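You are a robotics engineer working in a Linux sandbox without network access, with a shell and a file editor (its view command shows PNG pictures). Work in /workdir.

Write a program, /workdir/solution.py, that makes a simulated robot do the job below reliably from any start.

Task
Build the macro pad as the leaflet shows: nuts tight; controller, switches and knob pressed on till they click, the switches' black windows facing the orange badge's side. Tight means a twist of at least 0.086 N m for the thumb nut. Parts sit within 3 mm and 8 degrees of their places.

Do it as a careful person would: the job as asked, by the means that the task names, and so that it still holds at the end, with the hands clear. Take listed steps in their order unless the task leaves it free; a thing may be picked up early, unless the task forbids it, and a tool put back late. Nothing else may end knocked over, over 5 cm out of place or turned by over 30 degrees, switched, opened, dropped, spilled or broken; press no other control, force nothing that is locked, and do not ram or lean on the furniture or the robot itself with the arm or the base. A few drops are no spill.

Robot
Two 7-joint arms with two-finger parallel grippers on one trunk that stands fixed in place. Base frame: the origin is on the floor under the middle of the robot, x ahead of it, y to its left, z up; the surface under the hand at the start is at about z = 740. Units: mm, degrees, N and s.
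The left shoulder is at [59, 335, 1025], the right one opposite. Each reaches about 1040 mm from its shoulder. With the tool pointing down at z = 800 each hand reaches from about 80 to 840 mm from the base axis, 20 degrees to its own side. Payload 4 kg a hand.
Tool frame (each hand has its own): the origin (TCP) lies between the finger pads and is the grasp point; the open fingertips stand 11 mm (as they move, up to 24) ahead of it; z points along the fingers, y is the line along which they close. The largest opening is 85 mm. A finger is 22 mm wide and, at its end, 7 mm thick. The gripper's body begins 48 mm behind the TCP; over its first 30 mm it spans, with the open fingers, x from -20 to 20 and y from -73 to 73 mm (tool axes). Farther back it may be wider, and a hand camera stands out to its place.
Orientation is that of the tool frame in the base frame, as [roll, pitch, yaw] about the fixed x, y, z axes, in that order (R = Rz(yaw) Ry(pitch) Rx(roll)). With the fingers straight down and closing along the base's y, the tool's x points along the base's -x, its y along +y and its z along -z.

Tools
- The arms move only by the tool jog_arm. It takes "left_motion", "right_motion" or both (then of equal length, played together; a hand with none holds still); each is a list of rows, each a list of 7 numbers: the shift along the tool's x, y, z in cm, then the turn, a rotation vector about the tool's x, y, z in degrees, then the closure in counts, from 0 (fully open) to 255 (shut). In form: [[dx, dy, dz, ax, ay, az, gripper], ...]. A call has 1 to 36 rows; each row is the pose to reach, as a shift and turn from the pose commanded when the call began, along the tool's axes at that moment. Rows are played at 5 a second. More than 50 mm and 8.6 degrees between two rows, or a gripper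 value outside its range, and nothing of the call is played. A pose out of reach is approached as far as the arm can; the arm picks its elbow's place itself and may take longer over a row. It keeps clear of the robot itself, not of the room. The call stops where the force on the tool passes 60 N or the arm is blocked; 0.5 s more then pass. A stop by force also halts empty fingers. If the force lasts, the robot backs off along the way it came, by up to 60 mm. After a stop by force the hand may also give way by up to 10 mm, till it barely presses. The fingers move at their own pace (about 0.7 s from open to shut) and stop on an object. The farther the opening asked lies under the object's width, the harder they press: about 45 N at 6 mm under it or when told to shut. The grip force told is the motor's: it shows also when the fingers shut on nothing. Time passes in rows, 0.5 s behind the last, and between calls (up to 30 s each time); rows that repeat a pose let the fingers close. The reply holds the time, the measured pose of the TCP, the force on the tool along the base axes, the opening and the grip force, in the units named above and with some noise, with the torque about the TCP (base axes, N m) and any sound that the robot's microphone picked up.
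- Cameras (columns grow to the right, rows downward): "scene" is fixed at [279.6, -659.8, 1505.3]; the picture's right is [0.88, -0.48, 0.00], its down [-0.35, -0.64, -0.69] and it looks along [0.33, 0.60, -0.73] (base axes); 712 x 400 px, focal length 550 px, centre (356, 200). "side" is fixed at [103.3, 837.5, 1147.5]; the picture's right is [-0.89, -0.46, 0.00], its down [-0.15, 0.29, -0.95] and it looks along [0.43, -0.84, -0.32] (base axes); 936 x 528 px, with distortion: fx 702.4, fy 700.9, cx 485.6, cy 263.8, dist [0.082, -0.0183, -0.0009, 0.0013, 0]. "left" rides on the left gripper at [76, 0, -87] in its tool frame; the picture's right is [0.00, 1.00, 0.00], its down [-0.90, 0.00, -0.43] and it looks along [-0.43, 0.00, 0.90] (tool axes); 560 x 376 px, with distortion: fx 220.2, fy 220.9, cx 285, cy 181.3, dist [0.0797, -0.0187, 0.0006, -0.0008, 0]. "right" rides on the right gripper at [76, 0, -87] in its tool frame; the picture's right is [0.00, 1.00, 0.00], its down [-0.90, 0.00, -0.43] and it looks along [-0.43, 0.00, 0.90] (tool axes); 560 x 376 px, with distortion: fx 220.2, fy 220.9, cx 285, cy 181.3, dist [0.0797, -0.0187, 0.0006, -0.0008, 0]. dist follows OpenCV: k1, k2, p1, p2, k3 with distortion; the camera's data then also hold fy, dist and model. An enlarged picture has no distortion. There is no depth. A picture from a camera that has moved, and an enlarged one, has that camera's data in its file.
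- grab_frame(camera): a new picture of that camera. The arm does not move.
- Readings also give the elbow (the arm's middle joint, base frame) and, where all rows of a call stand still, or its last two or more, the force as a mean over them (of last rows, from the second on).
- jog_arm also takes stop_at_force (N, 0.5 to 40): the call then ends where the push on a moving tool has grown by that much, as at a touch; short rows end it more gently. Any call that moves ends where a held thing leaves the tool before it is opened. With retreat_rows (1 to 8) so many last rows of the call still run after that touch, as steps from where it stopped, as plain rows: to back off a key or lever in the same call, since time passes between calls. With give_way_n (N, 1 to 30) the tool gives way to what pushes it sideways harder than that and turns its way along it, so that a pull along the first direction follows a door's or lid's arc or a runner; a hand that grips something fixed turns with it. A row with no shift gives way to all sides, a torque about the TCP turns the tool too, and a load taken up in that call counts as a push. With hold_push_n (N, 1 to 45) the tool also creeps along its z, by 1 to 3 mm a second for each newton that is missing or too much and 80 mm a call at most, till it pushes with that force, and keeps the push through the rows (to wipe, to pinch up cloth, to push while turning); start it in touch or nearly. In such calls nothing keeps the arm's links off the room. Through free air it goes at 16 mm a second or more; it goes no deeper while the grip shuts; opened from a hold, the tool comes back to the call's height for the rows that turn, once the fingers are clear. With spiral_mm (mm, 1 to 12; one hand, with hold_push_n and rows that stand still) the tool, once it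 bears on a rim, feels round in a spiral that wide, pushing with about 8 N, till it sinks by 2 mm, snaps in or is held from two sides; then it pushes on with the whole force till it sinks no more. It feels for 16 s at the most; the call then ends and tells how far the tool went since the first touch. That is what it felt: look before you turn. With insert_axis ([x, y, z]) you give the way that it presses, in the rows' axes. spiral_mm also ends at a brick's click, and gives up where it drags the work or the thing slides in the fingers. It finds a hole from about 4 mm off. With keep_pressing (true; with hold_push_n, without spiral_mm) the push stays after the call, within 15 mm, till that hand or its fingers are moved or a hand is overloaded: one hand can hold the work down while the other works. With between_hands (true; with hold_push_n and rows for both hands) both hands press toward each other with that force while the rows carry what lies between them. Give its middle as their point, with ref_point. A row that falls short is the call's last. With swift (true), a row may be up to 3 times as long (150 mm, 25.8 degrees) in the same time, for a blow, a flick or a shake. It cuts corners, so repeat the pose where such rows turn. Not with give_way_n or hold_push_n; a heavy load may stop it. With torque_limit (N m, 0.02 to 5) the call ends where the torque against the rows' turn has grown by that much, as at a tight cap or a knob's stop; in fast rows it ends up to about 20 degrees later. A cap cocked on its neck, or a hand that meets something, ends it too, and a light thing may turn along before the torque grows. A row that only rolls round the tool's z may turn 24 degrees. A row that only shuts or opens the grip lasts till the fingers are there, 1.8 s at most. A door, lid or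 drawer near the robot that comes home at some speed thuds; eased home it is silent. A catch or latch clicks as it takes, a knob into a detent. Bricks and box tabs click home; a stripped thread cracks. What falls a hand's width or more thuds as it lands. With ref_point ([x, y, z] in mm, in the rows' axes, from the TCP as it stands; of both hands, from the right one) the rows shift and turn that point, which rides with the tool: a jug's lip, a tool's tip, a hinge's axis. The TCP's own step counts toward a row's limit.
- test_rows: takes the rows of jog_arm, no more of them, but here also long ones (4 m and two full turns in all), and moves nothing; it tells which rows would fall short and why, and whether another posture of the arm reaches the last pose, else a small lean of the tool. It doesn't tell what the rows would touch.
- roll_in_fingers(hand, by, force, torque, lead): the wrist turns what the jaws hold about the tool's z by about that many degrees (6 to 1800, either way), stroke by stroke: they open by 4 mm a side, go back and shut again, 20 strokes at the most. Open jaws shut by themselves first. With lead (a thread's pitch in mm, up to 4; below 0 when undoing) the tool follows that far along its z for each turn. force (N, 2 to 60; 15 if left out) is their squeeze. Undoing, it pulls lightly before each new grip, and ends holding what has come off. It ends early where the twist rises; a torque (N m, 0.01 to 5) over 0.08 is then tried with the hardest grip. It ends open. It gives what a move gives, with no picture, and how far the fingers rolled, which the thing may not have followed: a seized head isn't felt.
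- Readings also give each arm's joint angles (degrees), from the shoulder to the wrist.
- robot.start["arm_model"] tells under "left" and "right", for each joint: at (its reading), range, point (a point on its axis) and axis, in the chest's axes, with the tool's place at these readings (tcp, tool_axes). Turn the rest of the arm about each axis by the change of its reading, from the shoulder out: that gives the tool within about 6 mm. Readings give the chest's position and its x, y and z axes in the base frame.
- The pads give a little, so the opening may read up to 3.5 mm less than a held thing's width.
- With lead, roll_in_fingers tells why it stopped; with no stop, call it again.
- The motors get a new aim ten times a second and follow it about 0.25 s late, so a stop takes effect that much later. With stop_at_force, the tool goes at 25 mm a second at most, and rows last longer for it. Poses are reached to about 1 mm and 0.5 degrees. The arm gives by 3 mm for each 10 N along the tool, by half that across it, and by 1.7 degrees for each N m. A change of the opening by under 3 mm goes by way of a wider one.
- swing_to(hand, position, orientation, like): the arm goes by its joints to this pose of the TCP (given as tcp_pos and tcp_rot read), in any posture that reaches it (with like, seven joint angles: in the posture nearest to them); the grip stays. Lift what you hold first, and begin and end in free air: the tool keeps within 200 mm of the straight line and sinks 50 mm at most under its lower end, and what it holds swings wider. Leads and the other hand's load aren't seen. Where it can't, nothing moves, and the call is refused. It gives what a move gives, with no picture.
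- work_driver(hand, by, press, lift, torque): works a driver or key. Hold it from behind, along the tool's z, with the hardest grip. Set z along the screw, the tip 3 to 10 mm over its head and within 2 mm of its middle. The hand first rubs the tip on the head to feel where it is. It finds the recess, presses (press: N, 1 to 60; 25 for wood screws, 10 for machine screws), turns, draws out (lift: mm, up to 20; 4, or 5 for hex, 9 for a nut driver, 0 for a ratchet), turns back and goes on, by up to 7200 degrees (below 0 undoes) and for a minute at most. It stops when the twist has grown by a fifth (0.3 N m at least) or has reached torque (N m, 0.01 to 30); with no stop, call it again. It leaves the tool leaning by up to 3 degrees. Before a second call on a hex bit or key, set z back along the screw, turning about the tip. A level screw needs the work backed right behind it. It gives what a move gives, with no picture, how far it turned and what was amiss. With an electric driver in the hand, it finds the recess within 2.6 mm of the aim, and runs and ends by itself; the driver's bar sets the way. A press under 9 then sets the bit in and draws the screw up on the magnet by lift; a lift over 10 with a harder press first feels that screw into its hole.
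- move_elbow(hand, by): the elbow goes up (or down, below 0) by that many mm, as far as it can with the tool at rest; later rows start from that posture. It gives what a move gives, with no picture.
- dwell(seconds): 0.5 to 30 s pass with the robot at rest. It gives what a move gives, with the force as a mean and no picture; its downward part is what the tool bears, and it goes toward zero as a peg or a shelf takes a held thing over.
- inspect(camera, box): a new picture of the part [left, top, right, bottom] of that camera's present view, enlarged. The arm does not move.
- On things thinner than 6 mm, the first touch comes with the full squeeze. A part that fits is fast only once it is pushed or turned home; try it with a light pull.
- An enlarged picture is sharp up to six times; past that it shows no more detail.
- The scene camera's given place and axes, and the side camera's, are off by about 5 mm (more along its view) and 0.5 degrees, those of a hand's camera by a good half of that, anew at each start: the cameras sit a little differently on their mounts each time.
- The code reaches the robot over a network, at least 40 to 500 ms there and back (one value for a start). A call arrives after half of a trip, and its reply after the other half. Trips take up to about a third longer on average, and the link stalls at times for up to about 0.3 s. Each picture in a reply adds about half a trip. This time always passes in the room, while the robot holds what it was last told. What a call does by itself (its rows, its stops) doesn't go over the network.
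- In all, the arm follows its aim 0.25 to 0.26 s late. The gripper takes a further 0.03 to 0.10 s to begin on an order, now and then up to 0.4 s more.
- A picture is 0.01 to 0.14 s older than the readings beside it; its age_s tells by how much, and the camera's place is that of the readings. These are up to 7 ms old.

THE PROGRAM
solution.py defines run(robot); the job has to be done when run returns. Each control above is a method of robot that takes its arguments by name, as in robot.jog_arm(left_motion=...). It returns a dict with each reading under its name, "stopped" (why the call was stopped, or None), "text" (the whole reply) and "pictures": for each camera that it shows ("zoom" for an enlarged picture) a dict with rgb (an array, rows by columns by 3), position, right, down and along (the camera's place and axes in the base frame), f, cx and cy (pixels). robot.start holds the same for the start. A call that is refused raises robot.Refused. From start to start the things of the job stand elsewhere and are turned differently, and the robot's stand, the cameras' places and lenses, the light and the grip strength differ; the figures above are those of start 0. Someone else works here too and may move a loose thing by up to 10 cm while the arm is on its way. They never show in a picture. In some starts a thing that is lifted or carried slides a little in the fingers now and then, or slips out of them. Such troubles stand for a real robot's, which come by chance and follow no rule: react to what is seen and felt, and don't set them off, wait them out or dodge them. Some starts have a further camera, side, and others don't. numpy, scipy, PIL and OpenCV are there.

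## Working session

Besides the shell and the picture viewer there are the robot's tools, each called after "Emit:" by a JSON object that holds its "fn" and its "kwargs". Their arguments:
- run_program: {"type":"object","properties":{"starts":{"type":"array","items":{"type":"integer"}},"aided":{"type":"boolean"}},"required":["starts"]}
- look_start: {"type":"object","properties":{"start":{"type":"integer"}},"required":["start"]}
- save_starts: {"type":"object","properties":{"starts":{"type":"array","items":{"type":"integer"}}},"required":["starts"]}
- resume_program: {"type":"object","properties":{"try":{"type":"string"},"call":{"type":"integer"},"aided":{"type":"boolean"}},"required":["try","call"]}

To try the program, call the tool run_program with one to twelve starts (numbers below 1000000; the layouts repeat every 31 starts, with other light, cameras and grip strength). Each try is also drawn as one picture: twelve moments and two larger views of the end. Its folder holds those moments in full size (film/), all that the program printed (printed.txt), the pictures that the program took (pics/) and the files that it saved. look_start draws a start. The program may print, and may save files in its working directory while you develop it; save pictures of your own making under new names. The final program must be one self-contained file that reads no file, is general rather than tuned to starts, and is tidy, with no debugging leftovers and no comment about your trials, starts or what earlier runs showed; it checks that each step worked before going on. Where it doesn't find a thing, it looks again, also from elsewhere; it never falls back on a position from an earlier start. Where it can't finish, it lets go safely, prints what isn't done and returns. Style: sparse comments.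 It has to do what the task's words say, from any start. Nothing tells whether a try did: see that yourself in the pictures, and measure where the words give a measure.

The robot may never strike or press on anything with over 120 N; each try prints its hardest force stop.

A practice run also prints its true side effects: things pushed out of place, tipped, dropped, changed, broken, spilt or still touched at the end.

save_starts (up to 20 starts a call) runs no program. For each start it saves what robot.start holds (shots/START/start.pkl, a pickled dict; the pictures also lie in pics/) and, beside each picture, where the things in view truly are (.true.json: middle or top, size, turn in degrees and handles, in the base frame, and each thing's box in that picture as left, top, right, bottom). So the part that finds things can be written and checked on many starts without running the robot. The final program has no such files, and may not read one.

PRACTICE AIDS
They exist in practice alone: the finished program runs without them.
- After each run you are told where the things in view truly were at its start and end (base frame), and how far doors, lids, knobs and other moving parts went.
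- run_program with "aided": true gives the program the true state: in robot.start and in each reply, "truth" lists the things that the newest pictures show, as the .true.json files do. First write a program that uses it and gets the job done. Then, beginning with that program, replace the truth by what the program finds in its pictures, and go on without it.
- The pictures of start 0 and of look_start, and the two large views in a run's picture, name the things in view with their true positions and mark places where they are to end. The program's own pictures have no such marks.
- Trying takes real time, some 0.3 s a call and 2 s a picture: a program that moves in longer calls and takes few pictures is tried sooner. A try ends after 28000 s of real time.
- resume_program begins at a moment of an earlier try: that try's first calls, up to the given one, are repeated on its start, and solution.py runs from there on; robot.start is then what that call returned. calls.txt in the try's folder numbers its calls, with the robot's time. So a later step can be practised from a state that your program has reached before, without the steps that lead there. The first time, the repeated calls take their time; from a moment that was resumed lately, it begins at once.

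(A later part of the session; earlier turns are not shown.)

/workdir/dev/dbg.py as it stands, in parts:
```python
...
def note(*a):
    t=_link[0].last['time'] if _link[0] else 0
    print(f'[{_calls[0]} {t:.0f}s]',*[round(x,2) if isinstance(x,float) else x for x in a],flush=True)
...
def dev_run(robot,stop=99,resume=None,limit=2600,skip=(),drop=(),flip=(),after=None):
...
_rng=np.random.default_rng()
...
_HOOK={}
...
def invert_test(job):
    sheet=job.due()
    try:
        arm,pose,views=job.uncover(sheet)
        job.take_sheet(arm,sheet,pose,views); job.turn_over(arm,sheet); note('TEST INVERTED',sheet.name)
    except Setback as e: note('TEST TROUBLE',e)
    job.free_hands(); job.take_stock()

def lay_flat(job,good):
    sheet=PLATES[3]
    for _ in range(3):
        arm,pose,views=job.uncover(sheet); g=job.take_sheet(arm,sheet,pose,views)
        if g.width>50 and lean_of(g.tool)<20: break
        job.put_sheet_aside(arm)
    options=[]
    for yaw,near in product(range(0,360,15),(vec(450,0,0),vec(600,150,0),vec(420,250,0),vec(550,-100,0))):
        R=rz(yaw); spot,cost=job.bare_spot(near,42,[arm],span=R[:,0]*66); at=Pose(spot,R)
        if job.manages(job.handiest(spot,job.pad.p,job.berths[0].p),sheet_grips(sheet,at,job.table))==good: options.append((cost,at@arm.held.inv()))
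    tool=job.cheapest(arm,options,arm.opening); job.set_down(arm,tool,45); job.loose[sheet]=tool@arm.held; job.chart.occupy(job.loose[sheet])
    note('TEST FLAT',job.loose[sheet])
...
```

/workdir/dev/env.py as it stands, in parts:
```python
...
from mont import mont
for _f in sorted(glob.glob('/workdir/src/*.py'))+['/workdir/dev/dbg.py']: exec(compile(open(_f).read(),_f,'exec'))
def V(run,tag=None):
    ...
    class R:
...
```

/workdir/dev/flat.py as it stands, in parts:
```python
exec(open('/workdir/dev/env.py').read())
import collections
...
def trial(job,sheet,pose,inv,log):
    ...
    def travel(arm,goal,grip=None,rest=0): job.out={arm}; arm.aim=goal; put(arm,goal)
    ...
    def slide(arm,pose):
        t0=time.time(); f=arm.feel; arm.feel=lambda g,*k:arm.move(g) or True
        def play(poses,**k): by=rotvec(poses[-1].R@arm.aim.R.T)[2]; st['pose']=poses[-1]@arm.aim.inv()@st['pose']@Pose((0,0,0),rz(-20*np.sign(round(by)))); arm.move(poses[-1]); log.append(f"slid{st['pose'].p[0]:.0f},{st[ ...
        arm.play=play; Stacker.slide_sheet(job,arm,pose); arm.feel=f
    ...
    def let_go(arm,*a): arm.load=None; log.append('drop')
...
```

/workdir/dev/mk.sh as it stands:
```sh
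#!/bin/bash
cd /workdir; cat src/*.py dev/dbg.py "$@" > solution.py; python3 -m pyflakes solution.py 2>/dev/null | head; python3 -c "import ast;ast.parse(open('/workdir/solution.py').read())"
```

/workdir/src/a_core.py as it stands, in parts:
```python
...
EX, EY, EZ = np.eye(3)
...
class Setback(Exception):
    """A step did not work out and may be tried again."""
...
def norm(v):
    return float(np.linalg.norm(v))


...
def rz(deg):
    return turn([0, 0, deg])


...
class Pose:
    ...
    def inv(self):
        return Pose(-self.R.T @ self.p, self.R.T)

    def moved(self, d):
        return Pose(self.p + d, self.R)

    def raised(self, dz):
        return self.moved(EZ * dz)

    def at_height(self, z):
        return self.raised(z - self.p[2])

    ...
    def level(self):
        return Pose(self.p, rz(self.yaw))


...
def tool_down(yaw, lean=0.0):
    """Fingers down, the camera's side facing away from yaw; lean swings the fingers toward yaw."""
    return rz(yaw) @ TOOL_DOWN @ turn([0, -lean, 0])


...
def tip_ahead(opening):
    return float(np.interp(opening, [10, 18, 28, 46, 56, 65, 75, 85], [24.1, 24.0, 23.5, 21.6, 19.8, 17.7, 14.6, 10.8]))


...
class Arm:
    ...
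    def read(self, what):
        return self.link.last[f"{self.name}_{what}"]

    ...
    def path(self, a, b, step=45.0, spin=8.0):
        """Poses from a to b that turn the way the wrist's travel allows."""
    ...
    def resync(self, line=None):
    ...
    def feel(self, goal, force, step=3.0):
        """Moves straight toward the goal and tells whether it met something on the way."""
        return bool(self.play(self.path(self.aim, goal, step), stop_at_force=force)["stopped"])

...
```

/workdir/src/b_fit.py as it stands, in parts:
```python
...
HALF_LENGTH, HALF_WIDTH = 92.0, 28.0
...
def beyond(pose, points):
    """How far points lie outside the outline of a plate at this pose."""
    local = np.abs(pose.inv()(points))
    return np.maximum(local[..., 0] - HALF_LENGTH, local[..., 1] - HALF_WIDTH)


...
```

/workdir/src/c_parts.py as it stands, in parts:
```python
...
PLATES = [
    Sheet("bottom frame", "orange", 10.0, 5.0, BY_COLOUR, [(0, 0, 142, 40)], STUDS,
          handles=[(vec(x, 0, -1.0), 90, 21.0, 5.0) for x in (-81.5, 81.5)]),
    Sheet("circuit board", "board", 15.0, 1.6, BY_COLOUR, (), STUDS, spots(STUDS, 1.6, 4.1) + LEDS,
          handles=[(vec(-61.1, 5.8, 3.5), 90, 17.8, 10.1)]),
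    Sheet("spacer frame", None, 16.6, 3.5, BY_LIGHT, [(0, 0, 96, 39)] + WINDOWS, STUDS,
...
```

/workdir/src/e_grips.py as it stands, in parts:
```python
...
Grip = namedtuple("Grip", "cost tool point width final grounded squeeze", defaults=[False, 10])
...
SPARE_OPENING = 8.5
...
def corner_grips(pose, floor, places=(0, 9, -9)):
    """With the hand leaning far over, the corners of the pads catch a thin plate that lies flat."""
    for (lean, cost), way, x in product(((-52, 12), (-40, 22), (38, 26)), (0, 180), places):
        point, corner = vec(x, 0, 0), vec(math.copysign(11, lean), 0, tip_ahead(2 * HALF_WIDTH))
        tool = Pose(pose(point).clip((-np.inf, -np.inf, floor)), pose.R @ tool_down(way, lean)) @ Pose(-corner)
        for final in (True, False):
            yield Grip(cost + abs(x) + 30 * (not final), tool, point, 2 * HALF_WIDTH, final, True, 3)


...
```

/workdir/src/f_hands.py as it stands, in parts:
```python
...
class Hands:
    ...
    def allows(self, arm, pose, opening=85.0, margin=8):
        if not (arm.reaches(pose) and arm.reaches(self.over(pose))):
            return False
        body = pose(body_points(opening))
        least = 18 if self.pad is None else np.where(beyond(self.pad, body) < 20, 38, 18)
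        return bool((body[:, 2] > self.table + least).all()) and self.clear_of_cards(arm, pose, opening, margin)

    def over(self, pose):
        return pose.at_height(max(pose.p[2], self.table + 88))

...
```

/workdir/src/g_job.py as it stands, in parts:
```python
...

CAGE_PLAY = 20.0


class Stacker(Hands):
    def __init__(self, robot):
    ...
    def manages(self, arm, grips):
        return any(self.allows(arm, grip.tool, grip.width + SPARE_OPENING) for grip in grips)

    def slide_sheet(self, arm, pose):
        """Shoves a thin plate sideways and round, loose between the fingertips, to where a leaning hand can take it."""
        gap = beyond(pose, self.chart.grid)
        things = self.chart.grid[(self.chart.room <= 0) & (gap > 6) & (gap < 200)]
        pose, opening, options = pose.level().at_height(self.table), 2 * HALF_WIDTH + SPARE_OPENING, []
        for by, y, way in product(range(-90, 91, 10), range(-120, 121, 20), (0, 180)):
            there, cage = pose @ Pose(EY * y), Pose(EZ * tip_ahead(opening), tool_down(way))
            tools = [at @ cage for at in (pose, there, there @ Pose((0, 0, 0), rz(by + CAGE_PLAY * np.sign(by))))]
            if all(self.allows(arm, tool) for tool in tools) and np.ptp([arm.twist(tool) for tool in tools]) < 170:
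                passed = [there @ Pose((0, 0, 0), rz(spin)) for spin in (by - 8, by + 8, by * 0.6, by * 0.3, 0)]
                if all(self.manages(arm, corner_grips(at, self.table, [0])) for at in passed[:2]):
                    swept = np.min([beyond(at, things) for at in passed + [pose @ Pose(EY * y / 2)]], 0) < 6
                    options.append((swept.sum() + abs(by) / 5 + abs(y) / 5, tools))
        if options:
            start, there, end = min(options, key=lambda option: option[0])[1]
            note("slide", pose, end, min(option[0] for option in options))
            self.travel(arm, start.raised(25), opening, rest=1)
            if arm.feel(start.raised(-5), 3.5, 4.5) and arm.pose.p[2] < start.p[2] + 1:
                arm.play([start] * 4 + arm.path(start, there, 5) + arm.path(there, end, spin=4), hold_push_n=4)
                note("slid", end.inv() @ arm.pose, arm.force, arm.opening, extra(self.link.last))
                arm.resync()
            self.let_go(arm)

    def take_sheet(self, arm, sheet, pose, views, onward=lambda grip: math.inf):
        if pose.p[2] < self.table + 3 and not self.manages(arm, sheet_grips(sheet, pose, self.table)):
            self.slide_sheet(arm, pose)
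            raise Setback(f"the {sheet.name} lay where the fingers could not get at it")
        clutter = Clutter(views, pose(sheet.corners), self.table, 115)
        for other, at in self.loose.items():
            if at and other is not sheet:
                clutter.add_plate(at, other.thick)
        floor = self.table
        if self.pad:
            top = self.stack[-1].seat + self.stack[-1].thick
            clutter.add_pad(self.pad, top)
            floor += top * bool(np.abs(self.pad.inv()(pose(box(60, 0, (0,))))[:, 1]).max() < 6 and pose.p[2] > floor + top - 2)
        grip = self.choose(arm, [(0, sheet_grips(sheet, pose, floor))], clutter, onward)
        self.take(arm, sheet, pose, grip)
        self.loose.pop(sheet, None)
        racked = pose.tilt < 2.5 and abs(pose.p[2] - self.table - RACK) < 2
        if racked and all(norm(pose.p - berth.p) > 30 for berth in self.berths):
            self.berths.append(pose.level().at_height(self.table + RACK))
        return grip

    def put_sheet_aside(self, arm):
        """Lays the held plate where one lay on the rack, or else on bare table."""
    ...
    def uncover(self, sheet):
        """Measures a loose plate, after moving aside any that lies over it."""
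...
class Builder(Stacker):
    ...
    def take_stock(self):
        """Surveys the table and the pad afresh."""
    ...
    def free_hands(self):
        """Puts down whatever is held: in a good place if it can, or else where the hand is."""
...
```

```bash
cd /workdir; python3 - <<'E'
import sys; sys.path.insert(0,'/workdir/dev'); from ed import *
rep('e_grips','''    for (lean, cost), way, x in product(((-52, 12), (-40, 22), (38, 26)), (0, 180), places):''','''    kinds = (-52, 12, True), (-52, 42, False), (-40, 52, False), (38, 56, False)
    for (lean, cost, final), way, x in product(kinds, (0, 180), places):''')
rep('e_grips','''        for final in (True, False):
            yield Grip(cost + abs(x) + 30 * (not final), tool, point, 2 * HALF_WIDTH, final, True, 3)''','''        yield Grip(cost + abs(x), tool, point, 2 * HALF_WIDTH, final, grounded=True, squeeze=3)''')
s=open('/workdir/dev/dbg.py').read()
s+='''
def slide_test(job):
    sheet=PLATES[3]
    for k in range(3):
        try:
            lay_flat(job,False,k)
            for _ in range(4):
                try:
                    arm,pose,views=job.uncover(sheet); job.take_sheet(arm,sheet,pose,views); job.put_sheet_aside(arm); break
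                except Setback as e: note('TEST TROUBLE',e); job.free_hands(); job.take_stock()
        except Setback as e: note('TEST TROUBLE',e)
        job.free_hands(); job.take_stock()
'''
s=s.replace("def lay_flat(job,good):","def lay_flat(job,good,k=0):").replace("==good: options.append((cost,","==good: options.append((cost+_rng.uniform(0,300),")
open('/workdir/dev/dbg.py','w').write(s)
E
(timeout 900 python3 dev/flat.py 5 3 > /tmp/f6.txt 2>&1 &); time timeout 550 python3 dev/flat.py 7 4 2>&1 | grep -v skip | cut -c1-220| tail -30; cut -c1-220 /tmp/f6.txt
cat > /tmp/main.py <<'E'
def run(robot):
    _HOOK.update({5:invert_test,7:lambda job:(slide_test(job),invert_test(job))}); dev_run(robot,stop=8,limit=1300)
E
dev/mk.sh /tmp/main.py
```

```text
== switch plate {1: 34, 'slides': 32, 2: 18}
031_start3 skip
031_start9 skip
034_start44 skip
== circuit board {2: 34, 'slides': 0, 3: 3, 1: 2}
real	0m49.623s
user	0m49.286s
sys	0m0.201s
```

Emit:
{"fn": "run_program", "kwargs": {"starts": [2,5,7,11], "aided": true}}

```text
start 2: the program ran to its end; ended at 638 s after 432 calls; force stops 0; side effects: none; picture: runs/040_start2/film.png
truly, at the start (base frame, mm): steel base middle [469.0, 110.0, 754.0], turned 180.0 degrees; bottom frame middle [680.0, 304.0, 754.0], turned -80.0 degrees; pad circuit board middle [596.0, 290.0, 762.0], turned -80.0 degrees; spacer frame middle [512.0, 276.0, 754.0], turned -80.0 degrees; switch plate middle [764.0, 318.0, 753.0], turned -80.0 degrees; thumb nut middle [701.0, 40.0, 745.0], turned 22.0 degrees; thumb nut middle [642.0, -103.0, 749.0], turned 138.0 degrees; thumb nut middle [468.0, -37.0, 745.0], turned -40.0 degrees; thumb nut middle [381.0, 15.0, 745.0], turned -11.0 degrees; plug-in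 controller middle [617.0, 46.0, 746.0], turned 72.0 degrees; pad switch middle [646.0, 5.0, 747.0], turned -147.0 degrees; pad switch middle [351.0, -170.0, 747.0], turned -16.0 degrees; pad switch middle [678.0, -118.0, 751.0], turned 35.0 degrees; pad switch middle [396.0, -166.0, 747.0], turned 76.0 degrees; pad switch middle [450.0, -189.0, 747.0], turned -142.0 degrees; pad switch middle [450.0, -86.0, 747.0], turned 100.0 degrees
truly, at the end (base frame, mm): steel base middle [469.0, 110.0, 754.0], turned 180.0 degrees; bottom frame middle [469.0, 110.0, 752.0], turned 180.0 degrees; pad circuit board middle [469.0, 110.0, 765.0], turned 180.0 degrees; spacer frame middle [469.0, 110.0, 758.0], turned 180.0 degrees; switch plate middle [469.0, 111.0, 761.0], turned 180.0 degrees; thumb nut middle [701.0, 40.0, 745.0], turned 22.0 degrees; thumb nut middle [642.0, -103.0, 749.0], turned 138.0 degrees; thumb nut middle [468.0, -37.0, 745.0], turned -40.0 degrees; thumb nut middle [385.0, 15.0, 745.0], turned 47.0 degrees; plug-in controller middle [617.0, 46.0, 746.0], turned 72.0 degrees; pad switch middle [646.0, 5.0, 747.0], turned -147.0 degrees; pad switch middle [351.0, -170.0, 747.0], turned -16.0 degrees; pad switch middle [678.0, -118.0, 751.0], turned 35.0 degrees; pad switch middle [396.0, -166.0, 747.0], turned 76.0 degrees; pad switch middle [450.0, -189.0, 747.0], turned -142.0 degrees; pad switch middle [450.0, -86.0, 747.0], turned 100.0 degrees
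 cost 0.0 2.25 lean 0.69 at [ 0.   0.  -3.3] crowd 0.0
[406 601s] took False 0.32 opening 56.1 force 33.2 off [-0.92 -0.1  -0.62]
[409 606s] held <[-0.09 -0.03 -0.14] tilt 0.4 yaw -0.1> 0.95 1 view 151
[409 606s] pad <[-0.46  0.36 -0.02] tilt 0.0 yaw -0.2> 0.93
[412 610s] lowered <[0.72 1.39 8.34] tilt 0.3 yaw -0.0>
[415 612s] held <[0.03 0.1  0.03] tilt 0.3 yaw -0.0> 0.95 1 view 152
[415 612s] pad <[-0.65  0.33 -0.01] tilt 0.0 yaw 0.1> 0.94
[422 620s] lowered <[ 0.07 -0.    1.67] tilt 0.0 yaw -0.1>
[428 626s] laid <[ 0.22 -0.36  0.17] tilt 1.3 yaw 0.1> 0.88 ends [-0.06  0.4 ]
[432 638s] END

start 5: the program ran to its end; ended at 1152 s after 773 calls; force stops 0; side effects: none; picture: runs/040_start5/film.png
truly, at the start (base frame, mm): steel base middle [437.0, 33.0, 754.0], turned 161.0 degrees; bottom frame middle [634.0, 287.0, 754.0], turned -81.0 degrees; pad circuit board middle [550.0, 274.0, 762.0], turned -81.0 degrees; spacer frame middle [466.0, 261.0, 754.0], turned -81.0 degrees; switch plate middle [718.0, 300.0, 753.0], turned -81.0 degrees; thumb nut middle [677.0, 108.0, 745.0], turned -49.0 degrees; thumb nut middle [722.0, 85.0, 745.0], turned -90.0 degrees; thumb nut middle [809.0, -128.0, 745.0], turned -29.0 degrees; thumb nut middle [416.0, -117.0, 745.0], turned -105.0 degrees; plug-in controller middle [572.0, 128.0, 746.0], turned 62.0 degrees; pad switch middle [427.0, -59.0, 747.0], turned -113.0 degrees; pad switch middle [735.0, -13.0, 747.0], turned -129.0 degrees; pad switch middle [756.0, 42.0, 747.0], turned -44.0 degrees; pad switch middle [634.0, -44.0, 747.0], turned -17.0 degrees; pad switch middle [561.0, -329.0, 753.0], turned -61.0 degrees; pad switch middle [694.0, -320.0, 747.0], turned 22.0 degrees
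truly, at the end (base frame, mm): steel base middle [437.0, 33.0, 754.0], turned 161.0 degrees; bottom frame middle [436.0, 33.0, 752.0], turned 161.0 degrees; pad circuit board middle [436.0, 33.0, 765.0], turned 161.0 degrees; spacer frame middle [437.0, 33.0, 758.0], turned 160.0 degrees; switch plate middle [437.0, 33.0, 761.0], turned 160.0 degrees; thumb nut middle [677.0, 108.0, 745.0], turned -49.0 degrees; thumb nut middle [722.0, 85.0, 745.0], turned -90.0 degrees; thumb nut middle [809.0, -128.0, 745.0], turned -29.0 degrees; thumb nut middle [421.0, -117.0, 745.0], turned -103.0 degrees; plug-in controller middle [572.0, 128.0, 746.0], turned 62.0 degrees; pad switch middle [427.0, -59.0, 747.0], turned -113.0 degrees; pad switch middle [735.0, -13.0, 747.0], turned -129.0 degrees; pad switch middle [756.0, 42.0, 747.0], turned -44.0 degrees; pad switch middle [634.0, -44.0, 747.0], turned -17.0 degrees; pad switch middle [561.0, -329.0, 753.0], turned -61.0 degrees; pad switch middle [694.0, -320.0, 747.0], turned 22.0 degrees
plate <[466.28 258.62 751.74] tilt 0.1 yaw -80.8> scores [0.92, 0.76] from guess [-0.14 -2.21 -0.06]
[754 1124s] side 20 0.0
[754 1124s] side 20 1.0
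[754 1124s] grip left final cost 0.0 4.23 lean 0.09 at [ 0.   0.  -3.3] crowd 0.0
[758 1133s] took False -0.44 opening 56.3 force 21.4 off [ 0.55 -0.25  0.44]
[761 1138s] held <[ 0.18 -0.08 -0.11] tilt 0.0 yaw -0.0> 0.94 1 view 280
[761 1138s] pad <[-0.55 -0.06 -0.04] tilt 0.0 yaw -0.4> 0.91
[765 1143s] lowered <[-0.28 -0.01  2.74] tilt 0.1 yaw -0.0>
[771 1148s] laid <[-0.38 -0.17  0.06] tilt 0.2 yaw -0.0> 0.92 ends [-0.03  0.16]
[773 1152s] END

start 7: the program ran to its end; ended at 1322 s after 699 calls; force stops 0; side effects: none; picture: runs/040_start7/film.png
truly, at the start (base frame, mm): steel base middle [694.0, 30.0, 754.0], turned 61.0 degrees; bottom frame middle [770.0, 256.0, 754.0], turned -89.0 degrees; pad circuit board middle [572.0, 3.0, 750.0], turned 84.0 degrees; spacer frame middle [600.0, 254.0, 754.0], turned -89.0 degrees; switch plate middle [855.0, 257.0, 753.0], turned -89.0 degrees; thumb nut middle [650.0, -233.0, 749.0], turned -103.0 degrees; thumb nut middle [502.0, 120.0, 745.0], turned -152.0 degrees; thumb nut middle [356.0, -106.0, 745.0], turned -147.0 degrees; thumb nut middle [692.0, -92.0, 745.0], turned 41.0 degrees; plug-in controller middle [435.0, -6.0, 746.0], turned 155.0 degrees; pad switch middle [688.0, -247.0, 751.0], turned 52.0 degrees; pad switch middle [717.0, -145.0, 751.0], turned 98.0 degrees; pad switch middle [494.0, -61.0, 747.0], turned -180.0 degrees; pad switch middle [503.0, -206.0, 755.0], turned 81.0 degrees; pad switch middle [643.0, -159.0, 751.0], turned 6.0 degrees; pad switch middle [479.0, 74.0, 747.0], turned -35.0 degrees
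truly, at the end (base frame, mm): steel base middle [410.0, 113.0, 754.0], turned 61.0 degrees; bottom frame middle [410.0, 113.0, 752.0], turned 61.0 degrees; pad circuit board middle [411.0, 113.0, 765.0], turned 61.0 degrees; spacer frame middle [410.0, 113.0, 758.0], turned 61.0 degrees; switch plate middle [398.0, -128.0, 741.0], turned 100.0 degrees; thumb nut middle [650.0, -233.0, 749.0], turned -103.0 degrees; thumb nut middle [502.0, 120.0, 745.0], turned -152.0 degrees; thumb nut middle [356.0, -106.0, 745.0], turned -147.0 degrees; thumb nut middle [692.0, -92.0, 745.0], turned 41.0 degrees; plug-in controller middle [435.0, -6.0, 746.0], turned 155.0 degrees; pad switch middle [688.0, -247.0, 751.0], turned 52.0 degrees; pad switch middle [717.0, -145.0, 751.0], turned 98.0 degrees; pad switch middle [494.0, -61.0, 747.0], turned -180.0 degrees; pad switch middle [503.0, -206.0, 755.0], turned 81.0 degrees; pad switch middle [643.0, -159.0, 751.0], turned 6.0 degrees; pad switch middle [479.0, 74.0, 747.0], turned -35.0 degrees
92, <[555.25   4.28 739.5 ] tilt 0.8 yaw 89.9>)
[675 1250s] switch plate <[555.19   4.52 739.05] tilt 0.4 yaw 90.1> scores [0.83, 0.71] from guess [-0.06  0.24 -0.45]
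[675 1250s] side 20 1.0
[675 1250s] side 20 0.0
[675 1250s] grip left moving cost 52.0 52.49 lean 39.96 at [0. 0. 0.] crowd 0.0
[678 1260s] took True -1.44 opening 55.5 force 6.2 off [-0.16  0.21 -0.74]
[681 1263s] held <[-0.72  0.15  1.01] tilt 0.5 yaw -0.3> 0.92 1 view 247
[687 1287s] met 56.1 34.1 [ 0.38 -0.43  1.93] 55.3 <[-1.54  0.01  0.67] tilt 0.2 yaw -0.5>
[695 1310s] set down 17.77 lean 0.2 opening 56.1
[700 1322s] END

start 11: the program ran to its end; ended at 1230 s after 669 calls; force stops 0; side effects: none; picture: runs/040_start11/film.png
truly, at the start (base frame, mm): steel base middle [514.0, -103.0, 754.0], turned 14.0 degrees; bottom frame middle [764.0, 181.0, 754.0], turned -81.0 degrees; pad circuit board middle [680.0, 167.0, 762.0], turned -81.0 degrees; spacer frame middle [596.0, 153.0, 754.0], turned -81.0 degrees; switch plate middle [848.0, 195.0, 753.0], turned -81.0 degrees; thumb nut middle [465.0, -359.0, 745.0], turned -119.0 degrees; thumb nut middle [424.0, -271.0, 745.0], turned 155.0 degrees; thumb nut middle [741.0, -52.0, 745.0], turned -136.0 degrees; thumb nut middle [673.0, -115.0, 745.0], turned 162.0 degrees; plug-in controller middle [377.0, -169.0, 746.0], turned -176.0 degrees; pad switch middle [448.0, -418.0, 748.0], turned 107.0 degrees; pad switch middle [544.0, -376.0, 748.0], turned -157.0 degrees; pad switch middle [720.0, 17.0, 747.0], turned -147.0 degrees; pad switch middle [711.0, -148.0, 747.0], turned -34.0 degrees; pad switch middle [733.0, -269.0, 752.0], turned -164.0 degrees; pad switch middle [541.0, 13.0, 747.0], turned -131.0 degrees
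truly, at the end (base frame, mm): steel base middle [514.0, -103.0, 754.0], turned 14.0 degrees; bottom frame middle [514.0, -104.0, 752.0], turned 14.0 degrees; pad circuit board middle [514.0, -103.0, 765.0], turned 14.0 degrees; spacer frame middle [514.0, -103.0, 758.0], turned 14.0 degrees; switch plate middle [514.0, -103.0, 761.0], turned 13.0 degrees; thumb nut middle [465.0, -359.0, 745.0], turned -119.0 degrees; thumb nut middle [424.0, -271.0, 745.0], turned 155.0 degrees; thumb nut middle [741.0, -52.0, 745.0], turned -136.0 degrees; thumb nut middle [673.0, -115.0, 745.0], turned 162.0 degrees; plug-in controller middle [377.0, -169.0, 746.0], turned -176.0 degrees; pad switch middle [448.0, -418.0, 748.0], turned 107.0 degrees; pad switch middle [544.0, -376.0, 748.0], turned -157.0 degrees; pad switch middle [720.0, 17.0, 747.0], turned -147.0 degrees; pad switch middle [711.0, -148.0, 747.0], turned -34.0 degrees; pad switch middle [733.0, -269.0, 752.0], turned -164.0 degrees; pad switch middle [541.0, 13.0, 747.0], turned -131.0 degrees
 plate <[679.81 167.23 751.86] tilt 0.9 yaw -80.5> scores [0.88, 0.66] from guess [-0.39  0.12  0.16]
[647 1194s] side 20 0.0
[647 1194s] side 20 1.0
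[647 1194s] grip left final cost 0.0 4.49 lean 0.87 at [ 0.   0.  -3.3] crowd 0.01
[650 1200s] took False 0.25 opening 55.9 force 27.0 off [-0.31 -1.01 -0.36]
[653 1206s] held <[ 0.06  0.07 -0.23] tilt 0.3 yaw -0.1> 0.96 1 view 216
[653 1206s] pad <[ 0.03 -0.16  0.01] tilt 0.0 yaw 0.1> 0.96
[660 1215s] lowered <[-0.31  0.07  2.81] tilt 0.2 yaw -0.1>
[666 1222s] laid <[-0.23  0.09  0.09] tilt 0.3 yaw -0.1> 0.91 ends [-0.29  0.47]
[669 1230s] END
```

```bash
cd /workdir; for s in 2 5 7 11; do echo == $s; sed -n '/TEST INVERTED circ/,$p' runs/040_start$s/printed.txt | grep "TEST\|TROUBLE\|slid\|SLIP\|plate <\|grip \|set down\| met \|Error" | grep -v "lay where\|] slid <" | sed 's/scores.*//; s/switch plate/sp/; s/ at \[.*//; s/tilt 180.0 //; s/ met .*/ met/' | cut -d']' -f2- | cut -c1-110 | tr '\n' ';' | sed 's/  */ /g' | cut -c1-2600; echo; done
```

```text
== 2
 TEST INVERTED circuit board; grip left moving cost 30.0 31.02 lean 4.29; met; set down 18.9 lean 0.2 opening 55.8; grip left final cost 0.0 1.2 lean 7.29; grip left final cost 0.0 4.65 lean 1.14; sp <[764.03 318.27 752.04] tilt 0.2 yaw -80.3> ; grip left moving cost 30.0 31.23 lean 0.24; SLIP stopped in row 14 (left hand): the held thing left the tool; the commanded pose [[625.2, 424.2, 800.; TEST TROUBLE the sp slipped out of the fingers; sp <[652.28 400.67 739.72] tilt 0.0 yaw -149.6> ; slide <[652.28 400.67 739.8 ] tilt 0.0 yaw -149.6> <[632.03 435.16 757.62] yaw 89.6> 107.0; sp <[639.51 439.31 739.73] tilt 0.1 yaw -136.7> ; slide <[639.51 439.31 739.8 ] tilt 0.0 yaw -136.7> <[639.51 439.31 757.62] yaw 86.7> 246.0; sp <[639.76 435.89 739.66] tilt 0.2 yaw -127.5> ; slide <[639.76 435.89 739.8 ] tilt 0.0 yaw -127.5> <[623.88 448.06 757.62] yaw 87.5> 15.0; sp <[629.22 452.52 739.5 ] tilt 0.2 yaw -118.7> ; grip left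 moving cost 65.0 70.33 lean 38.0; set down -0.3 lean 37.91 opening 56.2; sp <[514.44 275.69 751.88] tilt 0.7 yaw -80.4> ; grip left final cost 0.0 2.25 lean 0.69;

== 5
 TEST INVERTED circuit board; grip left moving cost 30.0 31.98 lean 4.24; met; set down 6.2 lean 0.22 opening 55.9; grip left moving cost 34.84 35.37 lean 0.1; set down 0.1 lean 0.2 opening 18.7; grip left final cost 0.0 4.38 lean 0.89; grip left final cost 0.0 4.94 lean 1.39; sp <[718.45 299.78 751.98] tilt 0.0 yaw -81.2> ; grip left moving cost 30.0 30.55 lean 0.04; set down 2.88 lean 0.19 opening 56.1; TEST FLAT <[572. 436. 739.8] tilt 0.0 yaw 30.0>; sp <[571.68 434.22 739.56] tilt 0.1 yaw 30.3> ; slide <[571.68 434.22 739.8 ] tilt 0.0 yaw 30.3> <[561.6 451.5 757.62] yaw -140.3> 19.0; sp <[555.7 452.23 739.76] tilt 0.2 yaw 13.8> ; slide <[555.7 452.23 739.8 ] tilt 0.0 yaw 13.8> <[565.27 413.39 757.62] yaw -63.8> 55.0; sp <[555.13 409.26 739.68] tilt 0.4 yaw 26.7> ; grip left moving cost 56.0 60.6 lean 38.03; set down -0.63 lean 37.87 opening 55.9; sp <[466.73 260.54 751.89] tilt 0.3 yaw 98.7> ; grip left moving cost 30.0 32.67 lean 0.34; set down 3.59 lean 0.13 opening 56.3; TEST FLAT <[602. 382. 739.8] tilt 0.0 yaw 180.0>; sp <[603.13 381.19 739.57] tilt 0.3 yaw 179.8> ; slide <[603.13 381.19 739.8 ] tilt 0.0 yaw 179.8> <[603.26 421.19 757.62] yaw -119.8> 65.0; sp <[591.56 429.02 739.62] tilt 0.2 yaw 165.9> ; slide <[591.56 429.02 739.8 ] tilt 0.0 yaw 165.9> <[591.56 429.02 757.62] yaw -125.9> 4.0; sp <[589.43 432.72 739.89] tilt 0.1 yaw 160.5> ; slide <[589.43 432.72 739.8 ] tilt 0.0 yaw 160.5> <[589.43 432.72 757.62] yaw -120.5> 8.0; sp <[587.43 437.36 739.76] tilt 0.4 yaw 154.4> ; grip left moving cost 56.0 59.75 lean 37.86; set down -0.33 lean 37.74 opening 56.0; sp <[465.58 260.39 751.92] tilt 0.2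 yaw 98.6> ; grip left moving cost 30.0 32.65 lean 0.22; set down 3.72 lean 0.21 opening 56.0; TEST FLAT <[596. 382. 739.8] tilt 0.0 yaw -165.0>; sp <[595.84 382.09 739.73] tilt 0.3 yaw -165.1> ; slide <[595.84 382.09 739.8 ] tilt 0.0 yaw -165.1> <[585.54 420.74 757.62] yaw 105.1> 30.0; sp <[591.48 424.05 739.75] tilt 0.1 yaw -153.2> ; slide <[591.48 424.05 739.8 ] tilt 0.0 yaw -153.2> <[591.48 424.05 757.62] yaw 103.2> 59.0; sp <[590.33 418.98 739.62] tilt 0.1 yaw -145.7> ; slide <[590.33 418.98 739.8 ] tilt 0.0 yaw -145.7> <[579.05 435.5 757.62] yaw 105.7> 8.0; sp <[583.8 438.53 739.59] tilt 0.1 yaw -136.6> ; grip left moving cost 65.0 69.93 lean 37.94; set down -0.41 lean 37.76 opening 56.2; sp <[467.05 259.74 751.75] tilt 0.2 yaw -81.6> ; grip left moving cost 30.0 32.66 lean 0.17; met; set down -0.4 lean 0.1 opening 55.9; TEST INVERTED sp; sp <[466.7 259.46 751.7 ] tilt 0.1 yaw -81.4> ; grip left moving cost 30.0 32.66 lean 0.12; met; set down 2.3 

== 7
 TEST INVERTED circuit board; grip left moving cost 30.0 30.64 lean 4.53; met; set down 7.2 lean 0.1 opening 56.0; grip left moving cost 34.84 35.44 lean 0.42; set down 0.0 lean 0.07 opening 18.8; grip left final cost 0.0 7.16 lean 0.13; grip left final cost 0.0 5.34 lean 1.05; sp <[855.16 257.14 752.36] tilt 0.8 yaw -89.3> ; grip left moving cost 40.88 44.7 lean 17.2; set down 0.59 lean 17.8 opening 20.4; sp <[601.42 253.65 751.91] tilt 0.3 yaw 90.8> ; grip left moving cost 30.0 32.65 lean 0.31; set down 3.9 lean 0.04 opening 56.2; TEST FLAT <[482. 274. 739.8] tilt 0.0 yaw -60.0>; sp <[482.1 274.32 739.65] tilt 0.3 yaw -60.2> ; slide <[482.1 274.32 739.8 ] tilt 0.0 yaw -60.2> <[499.45 284.27 757.62] yaw 90.2> 119.0; sp <[497.24 291.88 739.55] tilt 0.2 yaw -67.8> ; grip left moving cost 56.0 59.82 lean 38.13; set down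 -0.56 lean 37.77 opening 56.0; sp <[601.11 252.46 751.85] tilt 0.9 yaw -89.1> ; grip left moving cost 30.0 32.43 lean 0.92; set down 3.34 lean 0.19 opening 55.7; TEST FLAT <[560. 34. 739.8] tilt 0.0 yaw 15.0>; sp <[559.68 32.46 739.6 ] tilt 0.2 yaw 15.0> ; slide <[559.68 32.46 739.8 ] tilt 0.0 yaw 15.0> <[559.68 32.46 757.62] yaw -55.0> 8.0; sp <[561.07 29.47 739.38] tilt 0.7 yaw 20.3> ; grip left moving cost 56.0 58.61 lean 37.99; SLIP stopped in row 4 (left hand): the held thing left the tool; the commanded pose i [[559.3, 28.6, 823.9; TEST TROUBLE the sp slipped out of the fingers; sp <[562.11 30.28 739.74] tilt 0.6 yaw 17.9> ; slide <[562.11 30.28 739.8 ] tilt 0.0 yaw 17.9> <[555.97 49.32 757.62] yaw -47.9> 35.0; sp <[566.48 53.07 739.7 ] tilt 0.1 yaw 22.2> ; grip left moving cost 56.0 60.73 lean 37.98; set down -0.29 lean 38.02 opening 55.9; sp <[601.88 252.61 751.75] tilt 0.7 yaw 90.9> ; grip left moving cost 30.0 32.43 lean 0.74; set down 2.85 lean 0.11 opening 56.1; TEST FLAT <[572. 40. 739.8] tilt 0.0 yaw 105.0>; sp <[572.1 39.78 739.53] tilt 0.4 yaw 105.1> ; slide <[572.1 39.78 739.8 ] tilt 0.0 yaw 105.1> <[572.1 39.78 757.62] yaw -65.1> 4.0; sp <[574.22 42.09 739.43] tilt 0.3 yaw 99.6> ; slide <[574.22 42.09 739.8 ] tilt 0.0 yaw 99.6> <[574.22 42.09 757.62] yaw -69.6> 4.0; sp <[574.67 43.14 739.33] tilt 0.5 yaw 95.0> ; grip left moving cost 52.0 52.51 lean 39.97; set down -0.77 lean 39.93 opening 55.7; sp <[600.12 252.77 752.02] tilt 0.8 yaw 90.9> ; grip left moving cost 30.0 32.44 lean 0.79; met; set down 5.4 lean 0.14 opening 55.8; TEST INVERTED sp; sp <[555.19 4.52 739.05] tilt 0.4 yaw 90.1> ; grip left moving cost 52.0 52.49 lean 39.96; met; set down 17.77 lean 0.2 opening 56.1;

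== 11
 TEST INVERTED circuit board; grip right moving cost 30.0 30.62 lean 4.66; met; set down 1.6 lean 0.22 opening 56.1; grip left final cost 0.0 7.65 lean 0.28; grip left final cost 0.0 5.33 lean 2.87; sp <[848.13 195.06 752.12] tilt 0.6 yaw -80.7> ; grip left moving cost 40.88 51.45 lean 17.44; set down -0.21 lean 18.06 opening 20.4; sp <[678.5 165.51 751.62] tilt 0.8 yaw -80.8> ; grip left moving cost 30.0 32.05 lean 0.82; set down 3.83 lean 0.12 opening 56.0; TEST FLAT <[584. 316. 739.7] tilt 0.0 yaw 165.0>; sp <[583.42 316.29 739.45] tilt 0.3 yaw 164.7> ; slide <[583.42 316.29 739.7 ] tilt 0.0 yaw 164.7> <[594. 354.86 757.52] yaw -114.7> 14.0; sp <[583.94 362.3 739.55] tilt 0.0 yaw 149.7> ; grip left moving cost 56.0 59.49 lean 37.98; set down -0.55 lean 38.12 opening 55.7; sp <[680.21 168.84 751.6 ] tilt 1.1 yaw -80.6> ; grip left moving cost 30.0 31.52 lean 1.09; set down 3.81 lean 0.23 opening 56.1; TEST FLAT <[452. 40. 739.7] tilt 0.0 yaw -90.0>; sp <[452.39 40.3 739.48] tilt 0.6 yaw -89.8> ; slide <[452.39 40.3 739.7 ] tilt 0.0 yaw -89.8> <[452.39 40.3 757.52] yaw 129.8> 4.0; sp <[453.42 40.53 739.36] tilt 0.5 yaw -107.9> ; grip left moving cost 42.0 42.75 lean 52.2; set down -0.17 lean 52.01 opening 55.8; sp <[680.55 168.08 751.63] tilt 0.9 yaw -80.4> ; grip left moving cost 30.0 31.53 lean 0.89; set down 3.23 lean 0.06 opening 55.9; TEST FLAT <[452. 34. 739.7] tilt 0.0 yaw -90.0>; sp <[451.77 32.6 739.74] tilt 0.3 yaw -89.9> ; slide <[451.77 32.6 739.7 ] tilt 0.0 yaw -89.9> <[451.77 32.6 757.52] yaw 129.9> 4.0; sp <[452.64 34.99 739.42] tilt 0.3 yaw -100.0> ; grip left moving cost 42.0 42.91 lean 52.16; set down -0.2 lean 51.94 opening 55.7; sp <[682.27 166.89 751.98] tilt 2.0 yaw -80.3> ; grip left moving cost 30.0 31.55 lean 2.0; met; set down 6.3 lean 0.1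 opening 55.8; TEST INVERTED sp; sp <[429.65 18.85 739.32] tilt 0.2 yaw 30.3> ; grip left moving cost 42.0 42.67 lean 52.14; TROUBLE the hands cannot meet to turn the sp over; set down 0.12 lean 52.49 opening 56.1; sp <[681.35 167.03 751.31] tilt 1.1 yaw 99.6> ; grip left moving cost 30.0 31.75 lean 1.14; met; set down 6.0 lean 0.22 opening 56.2; sp <[434.72 29.87 739.23] tilt 0.1 yaw -150.0> ; grip left moving cost 42.0 42.65 lean 52.09; set down -0.48 lean 51.81 opening 55.9; sp <[679.81 167.23 751.86] tilt 0.9 yaw -80.5> ; grip left final cost 0.0 4.49 lean 0.87;
```

```bash
cd /workdir; python3 - <<'E'
s=open('/workdir/src/g_job.py').read()
a=s.index('    def slide_sheet'); b=s.index('    def take_sheet')
s=s[:a]+'''    def slide_sheet(self, arm, pose):
        """Swings a thin plate over the table, loose between the fingertips, to where a leaning hand can take it."""
        gap = beyond(pose, self.chart.grid)
        things = self.chart.grid[(self.chart.room <= 0) & (gap > 6) & (gap < 200)]
        pose, opening, options = pose.level().at_height(self.table), 2 * HALF_WIDTH + SPARE_OPENING, []
        for (x, pivot), by, way in product(((66, -47), (-66, 47), (10, -130), (-10, 130)), range(-84, 85, 8), (0, 180)):
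            arc = [pose @ Pose(EX * pivot, rz(spin)) @ Pose(EX * -pivot) for spin in np.linspace(0, by, 31)]
            tools = [at @ Pose((x, 0, tip_ahead(opening)), tool_down(way)) for at in arc]
            onward = (corner_grips(arc[-1] @ Pose((0, 0, 0), rz(off)), self.table, [0]) for off in (-8, 8))
            if all(self.allows(arm, tool) for tool in tools[::5]) and all(self.manages(arm, grips) for grips in onward):
                swept = np.min([beyond(at, things) for at in arc[5::5]], 0) < 6
                options.append((swept.sum() + abs(by) / 5, tools))
        if options:
            tools = min(options, key=lambda option: option[0])[1]
            note("slide", pose, tools[-1] @ tools[0].inv() @ pose, min(option[0] for option in options), pose.inv()(tools[0].p))
            self.travel(arm, tools[0].raised(25), opening, rest=1)
            if arm.feel(tools[0].raised(-5), 3.5, 4.5) and arm.pose.p[2] < tools[0].p[2] + 1:
                arm.play(tools[:1] * 4 + tools, hold_push_n=4)
                arm.resync()
            else:
                self.missed.append(tools[0])
            self.let_go(arm)

'''+s[b:]
s=s.replace('''CAGE_PLAY = 20.0


''','')
s=s.replace('''                options.append((swept.sum() + abs(by) / 5, tools))''','''                misses = sum(norm(tool.p - tools[0].p) < 25 for tool in self.missed)
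                options.append((swept.sum() + abs(by) / 5 + 100 * misses, tools))''')
s=s.replace('''                arm.resync()
            else:
                self.missed.append(tools[0])
            self.let_go(arm)''','''                arm.resync()
            self.missed.append(tools[0])
            self.let_go(arm)''')
open('/workdir/src/g_job.py','w').write(s)
s=open('/workdir/dev/flat.py').read().replace("@Pose((0,0,0),rz(-20*np.sign(round(by))))","")
open('/workdir/dev/flat.py','w').write(s)
E
grep -n "self.missed" src/*.py | cut -c1-150; time timeout 550 python3 dev/flat.py 7 5 2>&1 | grep -v skip | cut -c1-220| tail -30
```

```text
src/f_hands.py:18:        self.missed = []
src/f_hands.py:147:        avoid = [(tool.p, 70) for tool in self.missed]
src/f_hands.py:151:        self.missed.append(start)
src/f_hands.py:153:        if not arm.feel(start.raised(-45), 3, 4) or abs(arm.pose.p[2] - tip_ahead(0) - self.table) > 3 * len(self.missed):
src/f_hands.py:168:        arm.mount, self.missed = mount, []
src/f_hands.py:184:                misses = [(norm(tool.p - grip.tool.p), abs(tool.R[:, 1] @ grip.tool.R[:, 1]) > 0.95) for tool in self.missed]
src/f_hands.py:199:        self.missed.append(tool)
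src/f_hands.py:220:        self.missed.pop()
src/g_job.py:70:                misses = sum(norm(tool.p - tools[0].p) < 25 for tool in self.missed)
src/g_job.py:79:            self.missed.append(tools[0])
src/g_job.py:466:            tries = visits_to(sighting) + sum(norm(tool.p - sighting.point) < 35 for tool in self.missed)
== switch plate {1: 35, 'slides': 34, 2: 30}
real	0m44.115s
user	0m43.986s
sys	0m0.199s
```

```bash
cd /workdir; python3 - <<'E'
s=open('/workdir/dev/dbg.py').read()
s=s.replace("    for k in range(3):\n        try:\n            lay_flat","    for k in range(2):\n        try:\n            lay_flat")
s+='''
_FALL={}
_lower=Stacker.lower_plate
def _lower2(self,arm,sheet):
    if _FALL.get(sheet.name,0)>0:
        _FALL[sheet.name]-=1
        for _ in range(50):
            spin=_rng.uniform(-70,70) if _rng.random()<.5 else 0
            q=self.over(self.pad.raised(sheet.seat)@Pose((_rng.uniform(-60,60)*bool(spin),_rng.uniform(-75,75),0),rz(spin))@arm.held.inv())
            if self.allows(arm,q): break
        self.travel(arm,q); arm.load=None; arm.play([arm.aim.moved(self.pad.R[:,1]*d) for d in (5,10,15)],75); note('TEST FALL',sheet.name,self.pad.inv()@q@arm.held)
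        raise Setback('test drop')
    return _lower(self,arm,sheet)
Stacker.lower_plate=_lower2
'''
open('/workdir/dev/dbg.py','w').write(s)
E
cat > /tmp/main.py <<'E'
def run(robot):
    _FALL.update({p.name:3 for p in PLATES}); _HOOK.update({7:slide_test}); dev_run(robot,stop=8,limit=1700)
E
dev/mk.sh /tmp/main.py
```

```text
(no output)
```

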